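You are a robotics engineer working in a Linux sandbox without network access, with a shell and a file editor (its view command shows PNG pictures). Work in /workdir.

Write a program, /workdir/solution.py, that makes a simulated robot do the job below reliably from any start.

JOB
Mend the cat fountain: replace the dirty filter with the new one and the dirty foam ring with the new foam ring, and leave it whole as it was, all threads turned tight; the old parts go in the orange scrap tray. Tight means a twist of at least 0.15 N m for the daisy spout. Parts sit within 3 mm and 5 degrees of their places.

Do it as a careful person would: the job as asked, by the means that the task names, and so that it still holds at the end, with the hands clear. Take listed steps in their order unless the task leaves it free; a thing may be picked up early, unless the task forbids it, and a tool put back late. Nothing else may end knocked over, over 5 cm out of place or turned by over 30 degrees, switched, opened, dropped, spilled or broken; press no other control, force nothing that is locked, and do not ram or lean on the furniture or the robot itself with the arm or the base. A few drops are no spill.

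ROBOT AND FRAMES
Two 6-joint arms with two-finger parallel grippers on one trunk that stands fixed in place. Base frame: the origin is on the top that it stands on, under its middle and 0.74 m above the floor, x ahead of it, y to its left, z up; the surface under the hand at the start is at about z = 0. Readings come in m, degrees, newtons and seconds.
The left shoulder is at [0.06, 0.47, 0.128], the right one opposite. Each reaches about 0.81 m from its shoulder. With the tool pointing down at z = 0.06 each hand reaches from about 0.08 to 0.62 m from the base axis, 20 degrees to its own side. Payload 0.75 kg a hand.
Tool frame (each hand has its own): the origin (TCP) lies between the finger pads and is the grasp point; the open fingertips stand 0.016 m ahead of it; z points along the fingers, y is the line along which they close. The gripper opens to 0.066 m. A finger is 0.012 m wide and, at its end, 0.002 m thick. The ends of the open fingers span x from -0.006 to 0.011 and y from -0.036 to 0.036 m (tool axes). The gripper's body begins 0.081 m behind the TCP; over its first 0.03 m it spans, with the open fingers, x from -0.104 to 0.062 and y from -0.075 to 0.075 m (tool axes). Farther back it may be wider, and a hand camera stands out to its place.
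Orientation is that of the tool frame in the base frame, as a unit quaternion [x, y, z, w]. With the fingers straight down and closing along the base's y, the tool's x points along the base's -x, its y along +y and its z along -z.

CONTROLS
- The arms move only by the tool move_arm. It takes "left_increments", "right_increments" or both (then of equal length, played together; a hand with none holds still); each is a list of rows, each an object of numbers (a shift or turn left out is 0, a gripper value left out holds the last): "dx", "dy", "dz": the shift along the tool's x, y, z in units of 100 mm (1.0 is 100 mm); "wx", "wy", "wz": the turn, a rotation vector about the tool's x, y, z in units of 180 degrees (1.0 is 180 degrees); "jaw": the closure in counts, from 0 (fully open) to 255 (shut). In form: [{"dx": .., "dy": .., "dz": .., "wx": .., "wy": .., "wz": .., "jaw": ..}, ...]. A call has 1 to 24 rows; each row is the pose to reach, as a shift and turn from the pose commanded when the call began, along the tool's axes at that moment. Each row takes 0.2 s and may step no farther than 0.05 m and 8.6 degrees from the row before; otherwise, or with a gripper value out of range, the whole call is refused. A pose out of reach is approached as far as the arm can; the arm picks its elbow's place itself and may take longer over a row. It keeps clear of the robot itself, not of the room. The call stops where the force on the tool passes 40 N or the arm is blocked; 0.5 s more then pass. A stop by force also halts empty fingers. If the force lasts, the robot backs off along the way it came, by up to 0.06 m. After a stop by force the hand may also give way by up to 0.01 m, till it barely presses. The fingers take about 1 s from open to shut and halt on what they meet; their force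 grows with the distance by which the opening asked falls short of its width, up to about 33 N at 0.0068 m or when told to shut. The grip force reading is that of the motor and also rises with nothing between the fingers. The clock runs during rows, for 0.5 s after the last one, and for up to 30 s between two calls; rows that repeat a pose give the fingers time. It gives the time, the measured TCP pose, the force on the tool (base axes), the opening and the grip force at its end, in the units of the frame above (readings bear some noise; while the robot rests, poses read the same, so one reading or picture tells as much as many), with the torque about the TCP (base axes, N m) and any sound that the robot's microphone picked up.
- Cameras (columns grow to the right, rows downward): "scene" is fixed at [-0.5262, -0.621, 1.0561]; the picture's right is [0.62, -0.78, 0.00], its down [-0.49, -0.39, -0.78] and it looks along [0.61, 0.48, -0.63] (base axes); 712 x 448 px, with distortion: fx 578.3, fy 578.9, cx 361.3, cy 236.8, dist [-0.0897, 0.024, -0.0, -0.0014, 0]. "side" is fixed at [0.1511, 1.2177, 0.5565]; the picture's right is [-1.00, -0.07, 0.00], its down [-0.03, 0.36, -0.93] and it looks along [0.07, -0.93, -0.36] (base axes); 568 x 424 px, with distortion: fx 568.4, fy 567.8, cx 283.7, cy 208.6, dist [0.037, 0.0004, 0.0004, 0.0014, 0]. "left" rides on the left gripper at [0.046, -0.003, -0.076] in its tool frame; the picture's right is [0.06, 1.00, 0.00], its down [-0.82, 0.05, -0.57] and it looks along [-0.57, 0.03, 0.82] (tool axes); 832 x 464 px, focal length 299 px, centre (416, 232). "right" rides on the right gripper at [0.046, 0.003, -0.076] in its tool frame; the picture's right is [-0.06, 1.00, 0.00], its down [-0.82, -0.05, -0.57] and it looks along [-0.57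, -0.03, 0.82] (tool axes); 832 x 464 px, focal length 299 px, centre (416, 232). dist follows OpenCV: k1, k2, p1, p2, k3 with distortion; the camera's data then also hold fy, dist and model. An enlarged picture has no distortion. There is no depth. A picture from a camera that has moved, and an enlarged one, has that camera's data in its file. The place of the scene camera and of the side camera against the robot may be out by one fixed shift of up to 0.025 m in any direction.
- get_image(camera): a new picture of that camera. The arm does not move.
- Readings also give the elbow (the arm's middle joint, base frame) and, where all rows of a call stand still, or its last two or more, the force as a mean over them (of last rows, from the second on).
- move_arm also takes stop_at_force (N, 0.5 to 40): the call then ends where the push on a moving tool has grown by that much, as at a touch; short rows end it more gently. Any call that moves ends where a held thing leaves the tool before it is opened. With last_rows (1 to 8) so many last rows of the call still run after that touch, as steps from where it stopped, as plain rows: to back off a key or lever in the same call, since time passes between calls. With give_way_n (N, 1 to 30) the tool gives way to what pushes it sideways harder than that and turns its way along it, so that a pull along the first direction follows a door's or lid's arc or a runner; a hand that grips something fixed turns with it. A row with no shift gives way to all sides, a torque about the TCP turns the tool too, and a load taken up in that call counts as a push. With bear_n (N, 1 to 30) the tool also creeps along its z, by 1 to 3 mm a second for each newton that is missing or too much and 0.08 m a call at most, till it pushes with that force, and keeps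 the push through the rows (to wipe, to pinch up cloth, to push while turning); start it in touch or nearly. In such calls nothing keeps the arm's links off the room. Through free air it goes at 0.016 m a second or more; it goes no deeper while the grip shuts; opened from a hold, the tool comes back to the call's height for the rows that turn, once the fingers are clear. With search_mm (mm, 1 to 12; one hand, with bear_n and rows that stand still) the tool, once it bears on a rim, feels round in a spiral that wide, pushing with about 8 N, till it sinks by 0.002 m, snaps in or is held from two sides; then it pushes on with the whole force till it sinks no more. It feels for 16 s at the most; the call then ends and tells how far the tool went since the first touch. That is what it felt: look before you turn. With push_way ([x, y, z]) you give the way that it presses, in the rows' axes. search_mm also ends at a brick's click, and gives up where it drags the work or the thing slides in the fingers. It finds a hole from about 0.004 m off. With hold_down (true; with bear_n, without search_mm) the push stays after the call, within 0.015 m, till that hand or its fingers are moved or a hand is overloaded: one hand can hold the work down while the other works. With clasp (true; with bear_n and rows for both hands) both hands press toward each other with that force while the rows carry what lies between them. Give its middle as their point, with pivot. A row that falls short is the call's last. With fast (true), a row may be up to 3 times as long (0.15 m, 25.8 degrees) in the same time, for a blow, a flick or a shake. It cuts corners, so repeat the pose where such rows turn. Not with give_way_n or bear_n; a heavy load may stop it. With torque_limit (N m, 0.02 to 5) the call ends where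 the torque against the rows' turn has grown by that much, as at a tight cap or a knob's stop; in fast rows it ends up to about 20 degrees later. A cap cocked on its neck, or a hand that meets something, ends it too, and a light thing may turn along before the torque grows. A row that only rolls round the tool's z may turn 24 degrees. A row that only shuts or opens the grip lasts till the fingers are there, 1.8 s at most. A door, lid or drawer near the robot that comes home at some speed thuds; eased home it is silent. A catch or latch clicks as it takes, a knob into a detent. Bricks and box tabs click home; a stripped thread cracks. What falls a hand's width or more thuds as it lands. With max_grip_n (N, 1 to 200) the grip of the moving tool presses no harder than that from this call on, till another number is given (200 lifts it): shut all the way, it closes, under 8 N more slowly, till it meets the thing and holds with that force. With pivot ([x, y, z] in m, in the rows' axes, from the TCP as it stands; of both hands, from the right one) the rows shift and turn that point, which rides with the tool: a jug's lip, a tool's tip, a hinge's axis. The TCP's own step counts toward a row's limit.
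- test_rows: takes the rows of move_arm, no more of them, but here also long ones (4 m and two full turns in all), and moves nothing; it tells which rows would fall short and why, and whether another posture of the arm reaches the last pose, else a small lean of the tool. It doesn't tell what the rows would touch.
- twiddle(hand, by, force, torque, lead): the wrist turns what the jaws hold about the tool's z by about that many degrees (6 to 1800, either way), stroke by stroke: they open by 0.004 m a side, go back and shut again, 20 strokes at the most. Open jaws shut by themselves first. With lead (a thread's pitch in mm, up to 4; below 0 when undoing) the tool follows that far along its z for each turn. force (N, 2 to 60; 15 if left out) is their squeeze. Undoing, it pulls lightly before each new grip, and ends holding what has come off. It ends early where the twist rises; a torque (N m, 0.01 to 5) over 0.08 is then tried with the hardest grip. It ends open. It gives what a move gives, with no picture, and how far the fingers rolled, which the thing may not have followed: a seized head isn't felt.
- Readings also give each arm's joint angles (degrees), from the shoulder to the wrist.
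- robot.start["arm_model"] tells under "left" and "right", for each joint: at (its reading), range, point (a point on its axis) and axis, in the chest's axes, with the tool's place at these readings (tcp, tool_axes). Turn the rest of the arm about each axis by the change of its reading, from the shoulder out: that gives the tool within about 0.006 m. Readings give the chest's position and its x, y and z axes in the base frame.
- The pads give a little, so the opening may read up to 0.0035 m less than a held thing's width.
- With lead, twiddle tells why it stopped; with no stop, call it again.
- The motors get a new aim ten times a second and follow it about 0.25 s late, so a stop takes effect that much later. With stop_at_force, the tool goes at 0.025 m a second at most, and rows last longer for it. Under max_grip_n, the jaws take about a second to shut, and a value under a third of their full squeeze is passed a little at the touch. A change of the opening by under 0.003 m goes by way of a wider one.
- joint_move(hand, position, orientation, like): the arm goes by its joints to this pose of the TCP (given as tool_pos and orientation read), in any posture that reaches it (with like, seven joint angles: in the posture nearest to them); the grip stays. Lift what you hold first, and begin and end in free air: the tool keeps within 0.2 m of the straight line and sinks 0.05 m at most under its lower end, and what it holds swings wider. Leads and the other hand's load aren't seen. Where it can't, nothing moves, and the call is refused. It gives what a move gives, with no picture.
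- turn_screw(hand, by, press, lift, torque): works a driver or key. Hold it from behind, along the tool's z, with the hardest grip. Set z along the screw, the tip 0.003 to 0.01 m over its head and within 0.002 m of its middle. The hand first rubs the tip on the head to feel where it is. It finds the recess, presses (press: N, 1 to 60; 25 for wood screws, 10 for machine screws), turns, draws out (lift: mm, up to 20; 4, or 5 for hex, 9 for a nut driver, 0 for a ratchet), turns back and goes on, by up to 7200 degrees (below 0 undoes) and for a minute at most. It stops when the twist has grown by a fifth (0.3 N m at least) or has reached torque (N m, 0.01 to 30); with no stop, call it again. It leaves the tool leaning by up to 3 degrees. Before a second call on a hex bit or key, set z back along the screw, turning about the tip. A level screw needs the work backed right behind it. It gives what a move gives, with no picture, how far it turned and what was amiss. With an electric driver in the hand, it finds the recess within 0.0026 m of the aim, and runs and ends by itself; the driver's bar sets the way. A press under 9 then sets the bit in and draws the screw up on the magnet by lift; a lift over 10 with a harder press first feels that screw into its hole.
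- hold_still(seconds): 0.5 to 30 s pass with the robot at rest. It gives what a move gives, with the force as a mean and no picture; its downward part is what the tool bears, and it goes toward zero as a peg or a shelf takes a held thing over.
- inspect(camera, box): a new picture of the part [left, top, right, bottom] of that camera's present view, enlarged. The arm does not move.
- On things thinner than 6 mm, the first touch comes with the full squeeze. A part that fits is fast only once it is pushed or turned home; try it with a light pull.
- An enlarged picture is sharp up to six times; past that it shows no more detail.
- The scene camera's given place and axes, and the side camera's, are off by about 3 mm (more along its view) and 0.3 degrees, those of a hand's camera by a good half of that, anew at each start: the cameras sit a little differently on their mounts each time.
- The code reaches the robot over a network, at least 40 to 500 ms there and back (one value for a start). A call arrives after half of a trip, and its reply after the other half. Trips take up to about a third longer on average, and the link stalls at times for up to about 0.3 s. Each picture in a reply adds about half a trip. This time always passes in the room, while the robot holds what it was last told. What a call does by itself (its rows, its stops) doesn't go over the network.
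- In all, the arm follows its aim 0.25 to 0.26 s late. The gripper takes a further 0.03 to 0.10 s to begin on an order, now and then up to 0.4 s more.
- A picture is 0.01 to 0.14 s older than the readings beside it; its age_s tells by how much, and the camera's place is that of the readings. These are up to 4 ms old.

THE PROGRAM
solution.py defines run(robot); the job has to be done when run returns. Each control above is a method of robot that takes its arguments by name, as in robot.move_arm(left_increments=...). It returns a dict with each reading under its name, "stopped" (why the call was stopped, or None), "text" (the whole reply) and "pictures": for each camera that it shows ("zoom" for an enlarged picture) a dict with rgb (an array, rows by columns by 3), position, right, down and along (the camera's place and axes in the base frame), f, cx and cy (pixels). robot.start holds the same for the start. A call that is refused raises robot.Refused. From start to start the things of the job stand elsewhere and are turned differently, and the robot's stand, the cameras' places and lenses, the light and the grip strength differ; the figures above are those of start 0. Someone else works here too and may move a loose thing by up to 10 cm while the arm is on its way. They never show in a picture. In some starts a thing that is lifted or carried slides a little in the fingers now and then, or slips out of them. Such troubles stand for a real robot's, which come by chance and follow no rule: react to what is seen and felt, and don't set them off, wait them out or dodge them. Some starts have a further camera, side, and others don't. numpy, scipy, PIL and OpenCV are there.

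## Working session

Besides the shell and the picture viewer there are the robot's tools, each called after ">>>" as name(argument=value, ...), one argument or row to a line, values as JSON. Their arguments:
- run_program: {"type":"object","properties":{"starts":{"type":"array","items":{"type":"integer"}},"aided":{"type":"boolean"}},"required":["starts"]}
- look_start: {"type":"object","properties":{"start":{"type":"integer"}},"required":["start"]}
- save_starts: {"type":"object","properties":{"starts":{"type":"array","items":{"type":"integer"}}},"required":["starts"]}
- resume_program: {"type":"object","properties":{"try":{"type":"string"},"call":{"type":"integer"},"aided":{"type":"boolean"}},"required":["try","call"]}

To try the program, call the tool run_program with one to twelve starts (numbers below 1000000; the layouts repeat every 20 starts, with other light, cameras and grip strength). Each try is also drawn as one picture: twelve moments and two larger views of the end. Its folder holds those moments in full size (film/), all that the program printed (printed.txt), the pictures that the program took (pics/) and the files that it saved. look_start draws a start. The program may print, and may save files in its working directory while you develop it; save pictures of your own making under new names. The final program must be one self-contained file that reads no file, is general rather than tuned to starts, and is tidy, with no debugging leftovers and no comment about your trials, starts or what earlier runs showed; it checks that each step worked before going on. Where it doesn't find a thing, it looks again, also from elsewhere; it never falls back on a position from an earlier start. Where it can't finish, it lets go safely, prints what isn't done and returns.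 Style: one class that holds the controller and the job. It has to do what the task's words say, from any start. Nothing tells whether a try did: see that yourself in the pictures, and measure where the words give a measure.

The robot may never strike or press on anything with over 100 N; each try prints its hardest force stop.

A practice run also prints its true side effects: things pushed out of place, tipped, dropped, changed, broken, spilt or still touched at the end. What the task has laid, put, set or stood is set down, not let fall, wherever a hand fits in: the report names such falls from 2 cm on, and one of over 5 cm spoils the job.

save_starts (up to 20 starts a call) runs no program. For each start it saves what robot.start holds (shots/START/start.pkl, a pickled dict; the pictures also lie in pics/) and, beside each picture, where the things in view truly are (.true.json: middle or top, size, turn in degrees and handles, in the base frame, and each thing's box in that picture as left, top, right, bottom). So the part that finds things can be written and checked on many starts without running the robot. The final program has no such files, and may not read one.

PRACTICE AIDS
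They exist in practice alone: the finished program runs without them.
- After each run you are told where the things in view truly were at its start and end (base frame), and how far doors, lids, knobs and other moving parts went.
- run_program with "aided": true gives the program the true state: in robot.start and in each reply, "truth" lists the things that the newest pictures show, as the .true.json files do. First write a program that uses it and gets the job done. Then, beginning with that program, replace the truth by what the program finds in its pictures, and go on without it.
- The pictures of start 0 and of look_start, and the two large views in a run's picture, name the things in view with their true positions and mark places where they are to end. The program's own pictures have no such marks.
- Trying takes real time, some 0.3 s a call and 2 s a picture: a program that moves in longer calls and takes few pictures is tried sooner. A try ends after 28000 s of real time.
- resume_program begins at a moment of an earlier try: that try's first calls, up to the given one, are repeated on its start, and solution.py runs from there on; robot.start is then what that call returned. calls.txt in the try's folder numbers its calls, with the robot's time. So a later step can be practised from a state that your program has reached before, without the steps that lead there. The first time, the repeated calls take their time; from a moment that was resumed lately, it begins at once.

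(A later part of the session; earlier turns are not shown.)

```bash
cd /workdir/dev; for r in 023 024; do grep -h "^@\|easiest" ../runs/$r*/dbg.txt | sed -e 's/\], /]/g' -e 's/, / /g' -e 's/  */ /g' -e 's/0\.\([0-9]\{3\}\)/.\1/g' | cut -c1-190; echo; done
```

```text
 easiest left new foam ring [97. 82. 43.] yaw 65 z [ 0.02 -0.29 -0.96] crowd 0.37
 easiest left new foam ring [98. 83. 54.] yaw 65 z [-0.03 -0.31 -0.95] crowd 0.07
@ open bowl [.191 .098 .047] 0 -58.0 ring [0.1 .078 .043] 6 -93.0 rel r 93 z 43 tcp [98.7 82.9 53.9] F [-0.3 -2.0 6.6] M [0.34 -0.01 -0.07] gap 66.1
@ shut bowl [.193 .095 .047] 0 -64.0 ring [.101 .083 .044] 6 -98.0 rel r 93 z 44 tcp [99.3 84.4 51. ] F [-2.8 2.5 0.1] M [-0.33 -0.8 -0.2] gap 50.4
@ up 2 bowl [.194 .095 .047] 0 -65.0 ring [.102 .085 .044] 7 -100.0 rel r 93 z 44 tcp [98.9 84.8 52.2] F [-4.7 -4.4 -8.9] M [-0.47 -0.64 -0.03] gap 50.4
@ up 4 bowl [.194 .095 .047] 0 -65.0 ring [.102 .086 .045] 7 -100.0 rel r 92 z 45 tcp [98.7 85.1 55.2] F [-0.1 -2.2 -9.2] M [-0.12 -0.18 -0.25] gap 50.4
@ up 6 bowl [.195 .095 .047] 0 -65.0 ring [.102 .085 .046] 7 -99.0 rel r 94 z 46 tcp [99. 85.1 57.4] F [-3.6 -4.4 -5.8] M [0.04 -0.93 -0.33] gap 50.4
@ up 8 bowl [.195 .095 .047] 0 -64.0 ring [.103 .084 .047] 7 -99.0 rel r 93 z 47 tcp [99.8 84.5 59. ] F [-6.2 3.7 -10.1] M [-0.42 -0.67 -0.03] gap 50.4
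@ held bowl [.197 .093 .047] 0 -64.0 ring [.104 .082 .052] 7 -99.0 rel r 94 z 52 tcp [100.8 82.1 62.7] F [-3.8 -2.4 -2.3] M [-0.33 -0.49 0.13] gap 50.4
@ held bowl [.197 .092 .047] 0 -64.0 ring [.104 .081 .056] 7 -99.0 rel r 94 z 56 tcp [101.6 81.6 64. ] F [-0.8 -0.3 -0.4] M [0.03 0.14 -0.34] gap 50.2
@ held bowl [.198 .093 .047] 0 -64.0 ring [.104 .081 .059] 6 -98.0 rel r 95 z 59 tcp [101.5 81.2 65.7] F [0.1 -0.4 -2.9] M [0.01 0.22 0.4] gap 50.2
@ wiggle 0 8 bowl [.197 .094 .047] 0 -64.0 ring [.103 .083 .059] 6 -99.0 rel r 95 z 59 tcp [100.4 81.7 61.6] F [1.9 -12.3 -0.7] M [0.48 0.1 -0.3] gap 50.7
@ wiggle 0 -8 bowl [.199 .095 .049] 1 -68.0 ring [.105 0.09 .064] 4 -102.0 rel r 94 z 62 tcp [101.3 84.5 57.9] F [-3.3 13.9 -0.8] M [-0.14 -0.46 0.72] gap 48.0
@ wiggle 0 8 bowl [.197 0.1 .047] 0 -66.0 ring [.103 .092 .061] 6 -100.0 rel r 94 z 61 tcp [100.1 85.9 53.3] F [4.3 -13.4 -9.2] M [-0.01 -0.07 -0.48] gap 47.9
@ wiggle 0 -8 bowl [.199 .094 .049] 1 -69.0 ring [.105 0.09 .065] 4 -103.0 rel r 94 z 63 tcp [101.5 84.5 56.7] F [-5.2 14.1 -2.6] M [-0.59 -0.96 0.76] gap 47.6
@ wiggle 0 0 bowl [.198 .096 .047] 0 -69.0 ring [.103 .093 .061] 5 -103.0 rel r 95 z 61 tcp [98.7 84.7 53.9] F [4.2 -14.0 -7.0] M [0.22 0.15 0.06] gap 47.1
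@ wiggle 1 8 bowl [0.2 .093 .047] 0 -73.0 ring [.105 .096 .061] 6 -106.0 rel r 95 z 61 tcp [99.6 86. 54.8] F [-0.4 -13.1 -7.6] M [0.2 0.31 0.08] gap 47.1
@ wiggle 1 -8 bowl [.202 .087 .047] 0 -83.0 ring [0.11 .108 .062] 5 -117.0 rel r 94 z 62 tcp [99.6 85.2 56.4] F [-0.5 13.4 0.7] M [0.01 -0.39 0.88] gap 41.6
@ wiggle 1 8 bowl [.192 0.06 .047] 0 -111.0 ring [0.12 .121 .062] 5 -144.0 rel r 94 z 62 tcp [102.5 83.3 64.8] F [2.5 -7.3 6.5] M [1.14 0.03 0.18] gap 9.0
@ wiggle 1 -8 bowl [.192 .059 .047] 0 -111.0 ring [0.12 .121 .062] 5 -145.0 rel r 95 z 62 tcp [101.4 79.9 66.7] F [0.9 12.2 8.0] M [-0.59 0.09 0.48] gap 8.8
@ wiggle 1 0 bowl [.192 .059 .047] 0 -112.0 ring [.121 .121 .063] 5 -145.0 rel r 94 z 63 tcp [102.1 82. 65.7] F [1.6 -9.1 4.4] M [0.39 0.06 0.4] gap 8.5
@ wiggle 2 8 bowl [.191 .053 .047] 0 -116.0 ring [.124 0.12 .063] 5 -149.0 rel r 95 z 63 tcp [103.2 82.4 65.5] F [4.3 0.0 14.8] M [0.14 0.26 0.63] gap 9.5
@ wiggle 2 -8 bowl [.191 .053 .047] 0 -116.0 ring [.124 .119 .063] 5 -149.0 rel r 94 z 63 tcp [102.4 82.8 64.8] F [3.5 6.4 14.4] M [0.2 0.03 -0.43] gap 7.5
@ wiggle 2 8 bowl [.191 .052 .047] 0 -116.0 ring [.124 .119 .063] 5 -149.0 rel r 95 z 63 tcp [103.5 82.8 64.7] F [2.0 12.8 10.7] M [-0.51 0.17 0.62] gap 9.1
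@ wiggle 2 -8 bowl [.191 .052 .047] 0 -116.0 ring [.124 .119 .064] 5 -149.0 rel r 95 z 64 tcp [102.9 82.8 64.6] F [5.5 1.8 8.9] M [0.65 -0.11 -0.47] gap 7.4
@ wiggle 2 0 bowl [.191 .052 .047] 0 -116.0 ring [.124 .119 .064] 5 -149.0 rel r 95 z 64 tcp [103.2 82.6 64.5] F [2.7 -1.9 14.9] M [0.19 0.14 0.53] gap 7.3
@ up 12 bowl [0.19 0.05 .047] 0 -118.0 ring [.125 0.12 .065] 5 -151.0 rel r 96 z 65 tcp [102.7 83.9 64.6] F [0.0 5.8 -4.8] M [-0.41 0.0 0.46] gap 7.5
@ up 16 bowl [.185 .048 .047] 0 -120.0 ring [.123 0.12 .066] 5 -154.0 rel r 95 z 66 tcp [98.9 85.5 65.4] F [1.8 2.4 -12.0] M [0.49 0.11 0.26] gap 7.3
@ up 20 bowl [.184 .047 0.05] 2 -120.0 ring [.123 0.12 .071] 5 -154.0 rel r 95 z 68 tcp [98.2 84.9 69.9] F [2.6 1.7 -14.6] M [-0.02 -0.18 0.4] gap 7.3

 easiest left new foam ring [205. 111. 21.] yaw -114 z [-0.11 -0.18 -0.98] crowd 13.55
 easiest left new foam ring [201. 112. 25.] yaw -54 z [ 0. 0. -1.] crowd 6.12
@ open bowl [.247 0.19 .047] 0 -54.0 ring [.199 .115 .017] 7 -77.0 rel r 89 z 17 tcp [201.4 112.6 28. ] F [0.9 -0.1 5.5] M [0.34 0.09 -0.07] gap 66.0
@ shut bowl [.245 .188 .047] 0 -52.0 ring [0.2 .111 .017] 7 -75.0 rel r 89 z 17 tcp [200.9 112.8 24.4] F [-2.9 -4.6 7.1] M [0.5 -0.64 -0.37] gap 52.0
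@ up 2 bowl [.244 .187 .048] 1 -50.0 ring [.202 .108 .019] 7 -72.0 rel r 89 z 18 tcp [201. 113.9 25.5] F [-0.6 2.1 -8.7] M [-0.02 -0.51 -0.43] gap 50.9
@ up 4 bowl [.266 .167 .047] 0 -53.0 ring [.221 0.09 .017] 7 -75.0 rel r 89 z 17 tcp [198.9 112.9 28.7] F [3.0 -9.4 -2.0] M [0.16 -0.05 0.09] gap 12.3
@ up 6 bowl [.268 .167 .048] 0 -52.0 ring [.222 0.09 .018] 7 -75.0 rel r 90 z 17 tcp [200.1 112.3 30.4] F [-5.6 7.4 0.1] M [-0.21 -0.21 -0.02] gap 12.2
@ up 8 bowl [.268 .167 .048] 1 -52.0 ring [.222 0.09 0.02] 6 -75.0 rel r 90 z 19 tcp [200.5 112. 31.7] F [-1.7 0.1 -12.2] M [-0.27 -0.26 -0.03] gap 11.8
@ held bowl [.269 .167 0.05] 2 -52.0 ring [.224 .089 .022] 6 -74.0 rel r 90 z 19 tcp [202. 111. 34.4] F [0.3 -2.8 -8.7] M [-0.12 -0.12 0.0] gap 12.0
@ held bowl [0.27 .167 0.05] 2 -51.0 ring [.225 .089 .024] 5 -74.0 rel r 90 z 21 tcp [202.5 110.7 35.8] F [0.3 -3.0 -9.3] M [-0.13 -0.08 0.02] gap 12.0
@ held bowl [0.27 .167 .051] 3 -51.0 ring [.225 .088 .025] 5 -74.0 rel r 91 z 21 tcp [202.9 110.6 36.8] F [0.9 -2.0 -7.9] M [-0.06 -0.06 0.05] gap 11.9
@ wiggle 0 8 bowl [.269 .166 .049] 1 -52.0 ring [.224 .089 0.02] 6 -74.0 rel r 89 z 18 tcp [202.6 111.9 32.9] F [4.3 -13.1 -0.9] M [1.09 -0.82 -0.02] gap 13.1
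@ wiggle 0 -8 bowl [.268 .167 .047] 0 -52.0 ring [.223 0.09 .017] 8 -74.0 rel r 89 z 17 tcp [199.4 111.5 31. ] F [-4.5 10.4 -2.1] M [-0.64 0.28 -0.14] gap 11.8
@ wiggle 0 8 bowl [.269 .167 .047] 0 -52.0 ring [.224 0.09 .018] 7 -74.0 rel r 89 z 18 tcp [202. 112.9 33. ] F [0.3 -9.2 6.8] M [0.81 -1.94 0.07] gap 14.1
@ wiggle 0 -8 bowl [.269 .167 .047] 0 -52.0 ring [.224 0.09 .017] 7 -74.0 rel r 89 z 17 tcp [199.7 111.3 33.5] F [-4.8 9.8 0.1] M [-0.64 0.28 -0.14] gap 11.4
@ wiggle 0 0 bowl [.269 .167 .047] 0 -52.0 ring [.224 0.09 .017] 7 -74.0 rel r 89 z 17 tcp [201.2 112.5 34. ] F [3.0 -13.5 -3.3] M [0.67 -0.25 -0.16] gap 11.5
@ wiggle 1 8 bowl [.269 .167 .047] 0 -52.0 ring [.224 0.09 .017] 7 -74.0 rel r 89 z 17 tcp [201.8 111.8 34. ] F [-6.3 10.2 3.6] M [-0.16 -0.49 -0.21] gap 11.5
@ wiggle 1 -8 bowl [.269 .167 .047] 0 -52.0 ring [.225 0.09 .017] 8 -74.0 rel r 89 z 17 tcp [201. 113.4 34.2] F [2.6 -10.6 -1.9] M [0.71 0.06 0.13] gap 11.4
@ wiggle 1 8 bowl [.269 .167 .047] 0 -52.0 ring [.225 0.09 .017] 8 -73.0 rel r 89 z 17 tcp [202.1 111.8 34.5] F [-5.9 10.9 2.4] M [-0.23 -0.49 -0.25] gap 11.4
@ wiggle 1 -8 bowl [0.27 .167 .047] 0 -51.0 ring [.226 .089 .017] 7 -73.0 rel r 90 z 17 tcp [201.6 113.1 34.9] F [3.2 -10.8 0.3] M [0.67 0.05 0.04] gap 11.5
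@ wiggle 1 0 bowl [0.27 .167 .047] 0 -51.0 ring [.226 0.09 .017] 7 -73.0 rel r 89 z 17 tcp [202. 112.4 35.1] F [-7.7 11.9 4.3] M [-0.16 -0.55 -0.16] gap 11.4
@ wiggle 2 8 bowl [0.27 .167 .047] 0 -51.0 ring [.226 0.09 .017] 7 -73.0 rel r 89 z 17 tcp [201.9 112.6 35.1] F [-6.5 12.3 6.7] M [0.03 -0.27 0.57] gap 11.5
@ wiggle 2 -8 bowl [0.27 .167 .047] 0 -51.0 ring [.226 .089 .017] 7 -73.0 rel r 90 z 17 tcp [202.9 112.2 35. ] F [-2.0 7.7 6.7] M [0.16 -0.37 -0.53] gap 12.1
@ wiggle 2 8 bowl [0.27 .167 .047] 0 -51.0 ring [.226 .089 .017] 8 -73.0 rel r 90 z 17 tcp [202.6 112. 34.9] F [-2.9 5.4 8.2] M [0.09 -0.41 0.56] gap 11.3
@ wiggle 2 -8 bowl [0.27 .167 .047] 0 -51.0 ring [.226 .089 .017] 8 -73.0 rel r 90 z 17 tcp [203. 112.3 34.9] F [-1.7 0.4 6.3] M [0.23 -0.42 -0.59] gap 12.0
@ wiggle 2 0 bowl [0.27 .167 .047] 0 -51.0 ring [.226 .089 .017] 7 -73.0 rel r 90 z 17 tcp [202.8 111.7 34.7] F [3.2 -5.4 15.3] M [0.74 -0.16 0.02] gap 11.3
@ up 12 bowl [.269 .168 .048] 0 -52.0 ring [.224 .091 .018] 7 -74.0 rel r 89 z 17 tcp [201.5 113.9 36. ] F [2.0 -0.6 -12.0] M [-0.22 -0.57 -0.19] gap 11.3
@ up 16 bowl [0.27 .169 .049] 2 -52.0 ring [.225 .091 .021] 6 -74.0 rel r 90 z 19 tcp [202.2 113.4 39.3] F [3.4 -0.6 -14.8] M [-0.38 -0.18 -0.24] gap 11.2
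@ up 20 bowl [0.27 .169 .051] 3 -51.0 ring [.224 0.09 .025] 5 -74.0 rel r 91 z 21 tcp [201.6 113.1 43.2] F [1.1 1.3 -13.3] M [-0.19 -0.15 -0.11] gap 10.7
```

```bash
cd /workdir/dev && wc -l k_*.py && cat mkfinal.sh mkx.sh && cat k_head.py k_kin.py
```

```text
   214 k_cal.py
   178 k_cal_v1.py
   210 k_cal_v2.py
     4 k_end.py
    83 k_head.py
   450 k_job.py
   273 k_kin.py
   205 k_kin_old.py
   202 k_kin_v2.py
   270 k_map.py
   231 k_see.py
  2320 total
#!/bin/bash
cd /workdir/dev; cat k_head.py k_kin.py k_cal.py k_see.py k_map.py k_job.py k_end.py > ../solution.py
#!/bin/bash
# build an experiment: core parts + debugging wrapper + script
cd /workdir/dev
cat k_head.py k_kin.py k_cal.py $(ls k_see.py k_map.py k_job.py 2>/dev/null) > core.py
{ cat core.py; echo; echo "import sys; sys.path.insert(0,'/workdir/dev'); import dbg; from dbg import log; Dbg=dbg.make(FountainJob)"; cat $1; } > ../solution.py
"""Mend the cat fountain: change its filter and foam ring and close it up again."""
from types import SimpleNamespace

import cv2
import numpy as np
from scipy.ndimage import distance_transform_edt, map_coordinates
from scipy.optimize import least_squares
from scipy.spatial.transform import Rotation

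HANDS = ("left", "right")
JOINTS = [0, 1, 3, 4, 5, 6]
UP = np.array([0.0, 0.0, 1.0])
DEG = np.pi / 180

# Half the play that friction leaves in each joint, from the shoulder out.
PLAY = np.array([0.14, 0.85, 0.4, 0.13, 0.3, 0.15]) * DEG
# The fingers' widest opening, their tips' and their pads' lead on the tool's origin, and the push that tells of a touch.
OPEN, TIP, PAD, TOUCH = 0.066, 0.016, 0.01, 5.0

# The ring of dashes on the dish, and the views of it that calibrate an arm: side, back, height, pitch, roll.
DASH_STEP, DASH_R, DASH_Z, DASH_AREA = 15 * DEG, 0.0803, 0.0098, 58e-6
CALIBRATION_VIEWS = [(0, 0.09, 0.24, 0, 0), (-35, 0.11, 0.21, -8, 8), (-70, 0.05, 0.2, 5, -8), (-20, 0.02, 0.2, 14, 0),
                     (10, 0.16, 0.19, -14, -8), (35, 0.1, 0.25, 0, 8), (70, 0.06, 0.19, 0, 8), (40, 0.02, 0.21, 14, -8),
                     (0, 0.07, 0.18, 0, 0)]

THREAD_START, THREAD_LEAD, WRIST_END, TWIST = 0.092, 0.003, 165 * DEG, 0.25
TRIES = 4
TRAY_HALF, TRAY_RIM, TRAY_FLOOR = np.array([0.085, 0.06]), 0.025, 0.004
# The map of the room round the robot: its lowest corner, its cell and its count of cells.
MAP_CORNER, MAP_CELL, MAP_SHAPE = np.array([-0.15, -0.8, 0.0]), np.array([0.01, 0.01, 0.02]), (91, 161, 17)

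BOWL, DISH, CAGE, SPOUT = "bowl", "drinking dish", "cage", "daisy spout"
OLD_FILTER, OLD_FOAM, NEW_FILTER, NEW_FOAM = "dirty filter", "dirty foam ring", "new filter", "new foam ring"
RINGS = (OLD_FILTER, OLD_FOAM, NEW_FILTER, NEW_FOAM)

# The parts are round. In mm from a part's foot: its profile (radius, height; anticlockwise), the circles on it
# that always show as edges, and the ring (inner and outer radius, height) on which its colour is read.
FILTER = dict(profile=[(8.6, 0), (26.9, 0), (28, 1.1), (28, 12.9), (26.9, 14), (8.6, 14), (7.8, 13.2), (7.8, 0.8)],
              marks=[(7.8, 13.2)], face=(11, 25, 14), entry=0.094, seat=0.048, grip=0.019, width=0.056, force=15)
FOAM = dict(profile=[(8.6, 0), (24.2, 0), (26, 1.8), (26, 16.2), (24.2, 18), (8.6, 18), (7.8, 17.2), (7.8, 0.8)],
            marks=[(7.8, 17.2)], face=(11, 22, 18), entry=0.094, seat=0.030, grip=0.021, width=0.052, force=15)
PARTS = {
    BOWL: dict(profile=[(0, 0), (85, 0), (93, 10), (95, 30), (95, 68), (94.3, 69.8), (93, 71.4), (91.3, 71.4), (90.5, 69.6),
                        (88, 16), (80, 8), (31, 8), (31, 30), (7, 30), (7, 80), (6, 80), (6, 92.7), (4.7, 94), (0, 94)],
               marks=[], face=(91.5, 93, 71.4), zone=(80, 99, 60), colour=None),
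    DISH: dict(profile=[(10.5, 0), (88, 0), (96.3, 8), (96.3, 18), (92, 18), (88, 10), (19, 10), (19, 40), (10.5, 40)],
               marks=[], face=(30, 70, 10), entry=0.094, seat=0.064, grip=0.038, width=0.038, force=33, colour=(0, 0)),
    CAGE: dict(profile=[(29.5, 0), (32, 0), (32, 28), (31.2, 29.2), (14, 30), (14, 42.8), (13, 44), (8.4, 44), (7.6, 43.2),
                        (7.6, 27.5)],
               marks=[(7.6, 43.2), (31.2, 29.2)], face=(18, 29, 29.5), entry=0.094, seat=0.035, grip=0.049, width=0.028, force=25,
               colour=(-0.05, 0.06)),
    SPOUT: dict(profile=[(6, 0), (9, 0), (9, 40), (28, 46.7), (28, 54), (11, 52), (11.2, 54), (9.7, 56.6), (3, 58.6), (3, 30), (6, 30)],
                marks=[(3, 58.6), (11, 52)], face=(4.5, 9, 57.5), zone=(0, 12, 53), entry=0.104, seat=0.082, grip=0.054, width=0.053,
                force=20, colour=(0.2, -1.3)),
    OLD_FILTER: dict(FILTER, colour=(0.0, -0.2)),
    NEW_FILTER: dict(FILTER, colour=(0, 0)),
    OLD_FOAM: dict(FOAM, colour=(0.14, -0.35)),
    NEW_FOAM: dict(FOAM, colour=(-0.8, 0.43)),
}

# A finger's sections in tool axes: z, least x, greatest x, thickness.
FINGER = np.array([(0.016, -0.004, 0.009, 0.002), (0.0, -0.009, 0.013, 0.008), (-0.025, -0.017, 0.02, 0.017),
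                   (-0.05, -0.027, 0.028, 0.027), (-0.075, -0.027, 0.028, 0.04)])
# Rail, camera and bracket as boxes in tool axes.
HAND_BOXES = [((-0.025, -0.076, -0.11), (0.025, 0.076, -0.076)), ((0.02, -0.022, -0.11), (0.063, 0.022, -0.068)),
              ((-0.105, -0.04, -0.15), (-0.02, 0.04, -0.1))]


class Trouble(Exception):
    """A step did not work."""


class FountainJob:
    def __init__(self, robot):
        self.robot = robot
        self.state = robot.start
        self.arms = {hand: self.new_arm(hand) for hand in HANDS}
        self.parts = {name: self.new_part(**facts) for name, facts in PARTS.items()}
        self.poses = {}
        self.stack = [OLD_FOAM, OLD_FILTER, CAGE, DISH, SPOUT]
        self.main = self.tray = self.room = None
        self.spots = {}

    # ---------------------------------------------------------------- kinematics

    @staticmethod
    def turn(vector):
        return cv2.Rodrigues(np.asarray(vector, float))[0]

    @staticmethod
    def turn_of(matrix):
        return Rotation.from_matrix(matrix).as_rotvec()

    @staticmethod
    def heading(angle):
        return np.array([np.cos(angle), np.sin(angle)])

    @staticmethod
    def angle_of(vector):
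        return np.arctan2(vector[1], vector[0])

    @staticmethod
    def wrap(angle):
        return (angle + np.pi) % (2 * np.pi) - np.pi

    def downward(self, yaw, pitch=0.0, roll=0.0):
        """Tool axes with the fingers down and the camera facing yaw; pitch > 0 makes it look more steeply down."""
        return self.turn(UP * yaw) @ np.diag([-1.0, 1.0, -1.0]) @ self.turn([0, pitch, 0]) @ self.turn([roll, 0, 0])

    @staticmethod
    def compose(pose, inner):
        return pose[0] + pose[1] @ inner[0], pose[1] @ inner[1]

    @staticmethod
    def inverse(pose):
        return -pose[1].T @ pose[0], pose[1].T

    def aligned(self, axes, direction):
        """These axes, leaned the shortest way so that their z points along direction."""
        hinge = np.cross(axes[:, 2], direction)
        sine = np.linalg.norm(hinge)
        return self.turn(hinge * np.arctan2(sine, axes[:, 2] @ direction) / max(sine, 1e-9)) @ axes

    @staticmethod
    def lean_of(pose):
        return np.arccos(min(1.0, abs(pose[1][2, 2])))

    def new_arm(self, hand):
        model, picture = self.state["arm_model"][hand], self.state["pictures"][hand]
        chest = np.array(self.state["chest position"])
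        at, axes = np.array(model["at"])[JOINTS] * DEG, np.array(model["axis"])[JOINTS]
        tcp, points = np.array(model["tcp"]) + chest, np.array(model["point"])[JOINTS] + chest
        tool = Rotation.from_matrix(np.array(model["tool_axes"]).T).as_matrix()
        points[5], axes[5] = tcp, tool[:, 2] * np.sign(axes[5] @ tool[:, 2])
        return SimpleNamespace(
            at=at, limits=np.array(model["range"])[JOINTS] * DEG, axes=axes / np.linalg.norm(axes, axis=1)[:, None],
            points=points, shoulder=points[1, :2], tcp=tcp, tool=tool, clockwise=np.sign(axes[5] @ tool[:, 2]),
            mount=(tool.T @ (picture["position"] - tcp), self.picture_axes(picture) @ tool),
            offsets=np.zeros(6), mount_error=np.zeros(6), balance=np.ones(3, np.float32),
            command=at, bias=np.zeros(6), play=PLAY, drags=[7.0] * 3, holds=None, in_hand=None, parked=False)

    def chain(self, hand, q):
        """Tool place and axes, and each joint's axis and a point on it, at joint angles q."""
        arm = self.arms[hand]
        rotation, shift = np.eye(3), np.zeros(3)
        axes, points = np.empty((6, 3)), np.empty((6, 3))
        for i in range(6):
            axes[i], points[i] = rotation @ arm.axes[i], rotation @ arm.points[i] + shift
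            rotation = rotation @ self.turn(arm.axes[i] * (q[i] - arm.at[i]))
            shift = points[i] - rotation @ arm.points[i]
        return rotation @ arm.tcp + shift, rotation @ arm.tool, axes, points

    def solve(self, hand, place, tool, q=None):
        """Joint angles that give this tool pose, or None."""
        arm = self.arms[hand]
        if q is None:
            q = np.array([self.angle_of(place[:2] - arm.shoulder) * arm.axes[0, 2], 0, 90 * DEG, 0, 90 * DEG, 0])
            _, have, axes, _ = self.chain(hand, q)
            q[5] = np.arctan2(np.cross(have[:, 1], tool[:, 1]) @ axes[5], have[:, 1] @ tool[:, 1])
        for _ in range(30):
            at, have, axes, points = self.chain(hand, q)
            miss = np.r_[place - at, cv2.Rodrigues(tool @ have.T)[0].ravel()]
            if np.abs(miss).max() < 2e-5:
                return q
            jacobian = np.vstack([np.cross(axes, at - points).T, axes.T])
            step = np.linalg.solve(jacobian.T @ jacobian + 1e-7 * np.eye(6), jacobian.T @ miss)
            q = q + step * min(1.0, 0.5 / np.abs(step).max())
        return None

    def joints_for(self, hand, place, tool, near=None, spare=2 * DEG):
        """Motor angles that truly put the tool there, or None where it is out of reach."""
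        arm = self.arms[hand]
        q = self.solve(hand, np.asarray(place, float), tool, None if near is None else near + arm.offsets)
        if q is None:
            return None
        q = q - arm.offsets
        inside = (q > arm.limits[:, 0] + spare).all() and (q < arm.limits[:, 1] - spare).all()
        return q if inside and q[2] > 10 * DEG + spare and abs(q[3]) < 80 * DEG else None

    def joints(self, hand):
        """Motor angles now; the pose reading gives them more finely than their own readings."""
        rough = np.array(self.state[hand + "_joint angles"])[JOINTS] * DEG
        tool = Rotation.from_quat(self.state[hand + "_orientation"]).as_matrix()
        fine = self.solve(hand, np.array(self.state[hand + "_tool_pos"]), tool, rough)
        return fine if fine is not None and np.abs(fine - rough).max() < DEG else rough

    def pose(self, hand):
        """Where the tool truly is."""
        return self.chain(hand, self.joints(hand) + self.arms[hand].offsets)[:2]

    def yaw(self, hand):
        return self.angle_of(self.pose(hand)[1][:, 1]) - np.pi / 2

    def wrist(self, hand):
        """The wrist's angle, clockwise from above; 0 is the middle of its range."""
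        return self.joints(hand)[5] * self.arms[hand].clockwise

    def bearing(self, hand, place):
        return self.angle_of(np.asarray(place)[:2] - self.arms[hand].shoulder)

    def by_nearness(self, place):
        return sorted(HANDS, key=lambda hand: np.linalg.norm(place[:2] - self.arms[hand].shoulder))

    def gap(self, hand):
        return self.state[hand + "_finger_gap"]

    # ---------------------------------------------------------------- motion

    def call(self, control, **arguments):
        try:
            reply = getattr(self.robot, control)(**arguments)
        except self.robot.Refused as refusal:
            raise Trouble(f"the robot refused a call ({refusal})") from None
        if "left_tool_pos" in reply:
            self.state = reply
        return reply

    def send(self, hand, commands, **options):
        """Play these motor commands as rows. Gives the reason for a stop, if any."""
        arm = self.arms[hand]
        steps, last = [], arm.command
        for command in commands:
            (a, a_axes), (b, b_axes) = self.chain(hand, last)[:2], self.chain(hand, command)[:2]
            turn = self.turn_of(a_axes.T @ b_axes)
            rolls_only = np.linalg.norm(b - a) < 1e-5 and np.linalg.norm(turn[:2]) < 1e-4
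            count = 1 + int(max(np.linalg.norm(b - a) / 0.047, np.linalg.norm(turn) / ((23 if rolls_only else 8.2) * DEG)))
            steps += list(np.linspace(last, command, count + 1)[1:])
            last = command
        while steps:
            count = int(np.argmax(np.abs(np.array(steps[:24]) - arm.command)[:, [0, 5]].sum(1) > 170 * DEG)) or len(steps[:24])
            place, tool = self.chain(hand, arm.command)[:2]
            rows = []
            for command in steps[:count]:
                to, axes = self.chain(hand, command)[:2]
                values = np.r_[tool.T @ (to - place) * 10, self.turn_of(tool.T @ axes) / np.pi].round(7)
                rows.append(dict(zip(("dx", "dy", "dz", "wx", "wy", "wz"), values.tolist())))
            stopped = self.call("move_arm", **{hand + "_increments": rows}, **options)["stopped"]
            if stopped:
                arm.command = self.joints(hand)
                return stopped
            arm.command, steps = steps[count - 1], steps[count:]
        return None

    def drive(self, hand, path, fade=0):
        """Drive the motors along a path, each led by its play. With fade they end in a dying sway,
        which leaves them at rest in the middle of the play."""
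        arm = self.arms[hand]
        ways = np.clip(np.diff([self.joints(hand), *path], axis=0) / (0.02 * DEG), -1, 1)
        sways = np.r_[np.linspace(2.4, 0.6, fade) * (-1.0) ** np.arange(fade), 0] if fade else []
        stopped = self.send(hand, [q + arm.bias + way * arm.play for q, way in zip(path, ways)]
                            + [path[-1] + arm.bias + sway * PLAY for sway in sways])
        if stopped:
            raise Trouble(f"the {hand} hand met something ({stopped})")

    def goal(self, hand, place, tool):
        q = self.joints_for(hand, place, tool, spare=0)
        if q is None:
            raise Trouble(f"a pose is out of the {hand} arm's reach")
        return q

    @staticmethod
    def shares(steps, eased=True):
        """How far along a path each of its rows lies."""
        count = int(np.ceil(max(steps, 1)))
        pace = np.r_[0.4, np.ones(count - 1), 0.45, 0.15] if eased and count > 2 else np.ones(count)
        return np.cumsum(pace) / pace.sum()

    def line(self, hand, place, tool, step, eased=True):
        """Motor angles along a straight line to the pose; where that leaves the arm's reach, those of a sweep."""
        q, (start, start_tool) = self.joints(hand), self.pose(hand)
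        spin = (self.goal(hand, place, tool)[5] - q[5]) * self.arms[hand].clockwise
        rest = self.turn_of((start_tool @ self.turn(UP * spin)).T @ tool)
        angle, path = abs(spin + rest[2]) + np.linalg.norm(rest[:2]), []
        for s in self.shares(max(np.linalg.norm(place - start) / step, angle / (6.5 * DEG)), eased):
            q = self.joints_for(hand, start + s * (place - start), start_tool @ self.turn(UP * spin * s) @ self.turn(rest * s), q, -DEG)
            if q is None:
                return self.sweep(hand, place, tool, step)
            path.append(q)
        return path

    def sweep(self, hand, place, tool, step):
        """Motor angles to the pose with all joints turning evenly, and the tool rising or sinking evenly where it can."""
        arm, q, goal, start = self.arms[hand], self.joints(hand), self.goal(hand, place, tool), self.pose(hand)[0]
        poses = [self.chain(hand, way + arm.offsets)[:2] for way in np.linspace(q, goal, 9)]
        length, angle = np.sum([(np.linalg.norm(b[0] - a[0]), np.linalg.norm(self.turn_of(a[1].T @ b[1])))
                                for a, b in zip(poses, poses[1:])], 0)
        path = []
        for s in self.shares(max(length / step, angle / (6.5 * DEG))):
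            even = q + s * (goal - q)
            at, axes = self.chain(hand, even + arm.offsets)[:2]
            level = self.joints_for(hand, np.r_[at[:2], start[2] + s * (place[2] - start[2])], axes, even, 0)
            path.append(even if level is None else level)
        return path

    def move(self, hand, place, tool, step=0.03):
        self.drive(hand, self.line(hand, place, tool, step))

    def swing(self, hand, place, tool, step=0.04):
        self.drive(hand, self.sweep(hand, place, tool, step))

    def settle(self, hand, place, tool, within=0.0008, path=None):
        """Go to a pose in free air and trim the motors' sag until the readings agree with it."""
        arm = self.arms[hand]
        path = path or self.line(hand, place, tool, 0.02)
        for _ in range(4):
            self.drive(hand, path, fade=6)
            miss, path = path[-1] - self.joints(hand), path[-1:]
            arm.bias = arm.bias + 0.8 * miss
            if np.linalg.norm((place - self.pose(hand)[0]) * [1, 1, 0.3]) < within and np.abs(miss).max() < 0.7 * DEG:
                break

    def glide(self, hand, place, tool, stride=0.015, pace=0.004):
        """Go straight up or down in strides, each corrected by what the last one missed.
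        Gives False where the push on its way down outgrows the joints' own drag."""
        arm = self.arms[hand]
        path = self.line(hand, place, tool, min(pace, stride), eased=False)
        down, trims = place[2] < self.pose(hand)[0][2], [(arm.bias, arm.play)] * 2
        for part in np.array_split(path, int(np.ceil(len(path) * min(pace / stride, 1)))) + [path[-1:]] * 2:
            way, height = np.clip((part[-1] - self.joints(hand)) / (0.1 * DEG), -1, 1), self.pose(hand)[0][2]
            if (height - place[2]) * (1 if down else -1) < 0.0012:
                break
            self.drive(hand, part)
            miss, push = part[-1] - self.joints(hand), self.state[hand + "_ft_force"][2]
            lag = self.pose(hand)[0][2] - self.chain(hand, part[-1] + arm.offsets)[0][2]
            if down and push > np.percentile(arm.drags[-25:], 75) + TOUCH and lag > 0.001:
                arm.bias, arm.play = trims[-2]
                self.bear(hand)
                return False
            if height - self.pose(hand)[0][2] > 0.7 * stride:
                arm.drags.append(push)
            trims.append((arm.bias, arm.play))
            arm.play = np.clip(arm.play + 0.4 * miss * way, 0.5 * PLAY, 1.6 * PLAY)
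            arm.bias = arm.bias + 0.4 * miss
        return True

    def sinking(self, hand):
        """The motors' turn for each metre that the tool goes straight down."""
        place, _, axes, points = self.chain(hand, self.joints(hand) + self.arms[hand].offsets)
        return np.linalg.solve(np.vstack([np.cross(axes, place - points).T, axes.T]), np.r_[-UP, 0, 0, 0])

    def bear(self, hand, depth=0.0):
        """Let the arm rest where it is, or make it bear down as if to go this much deeper."""
        arm, sinking = self.arms[hand], self.sinking(hand)
        push = sinking * depth + arm.play * np.clip(sinking, -1, 1) * (depth > 0)
        self.send(hand, [np.r_[(self.joints(hand) + arm.bias + push)[:5], arm.command[5]]])

    def roll(self, hand, angle, lead=0.0, step=20 * DEG, **options):
        """Turn the wrist, clockwise from above, sinking by lead for each full turn. Gives the reason for a stop, if any."""
        arm = self.arms[hand]
        turn = (np.eye(6)[5] * arm.clockwise + self.sinking(hand) * lead / (2 * np.pi)) * angle
        return self.send(hand, np.linspace(arm.command, arm.command + turn, int(np.ceil(abs(angle) / step)) + 1)[1:], **options)

    def set_fingers(self, hand, opening, force=200):
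        jaw = int(round(255 * np.clip(1 - opening / OPEN, 0, 1)))
        self.call("move_arm", **{hand + "_increments": [{"jaw": jaw}] * 2}, max_grip_n=force)
```

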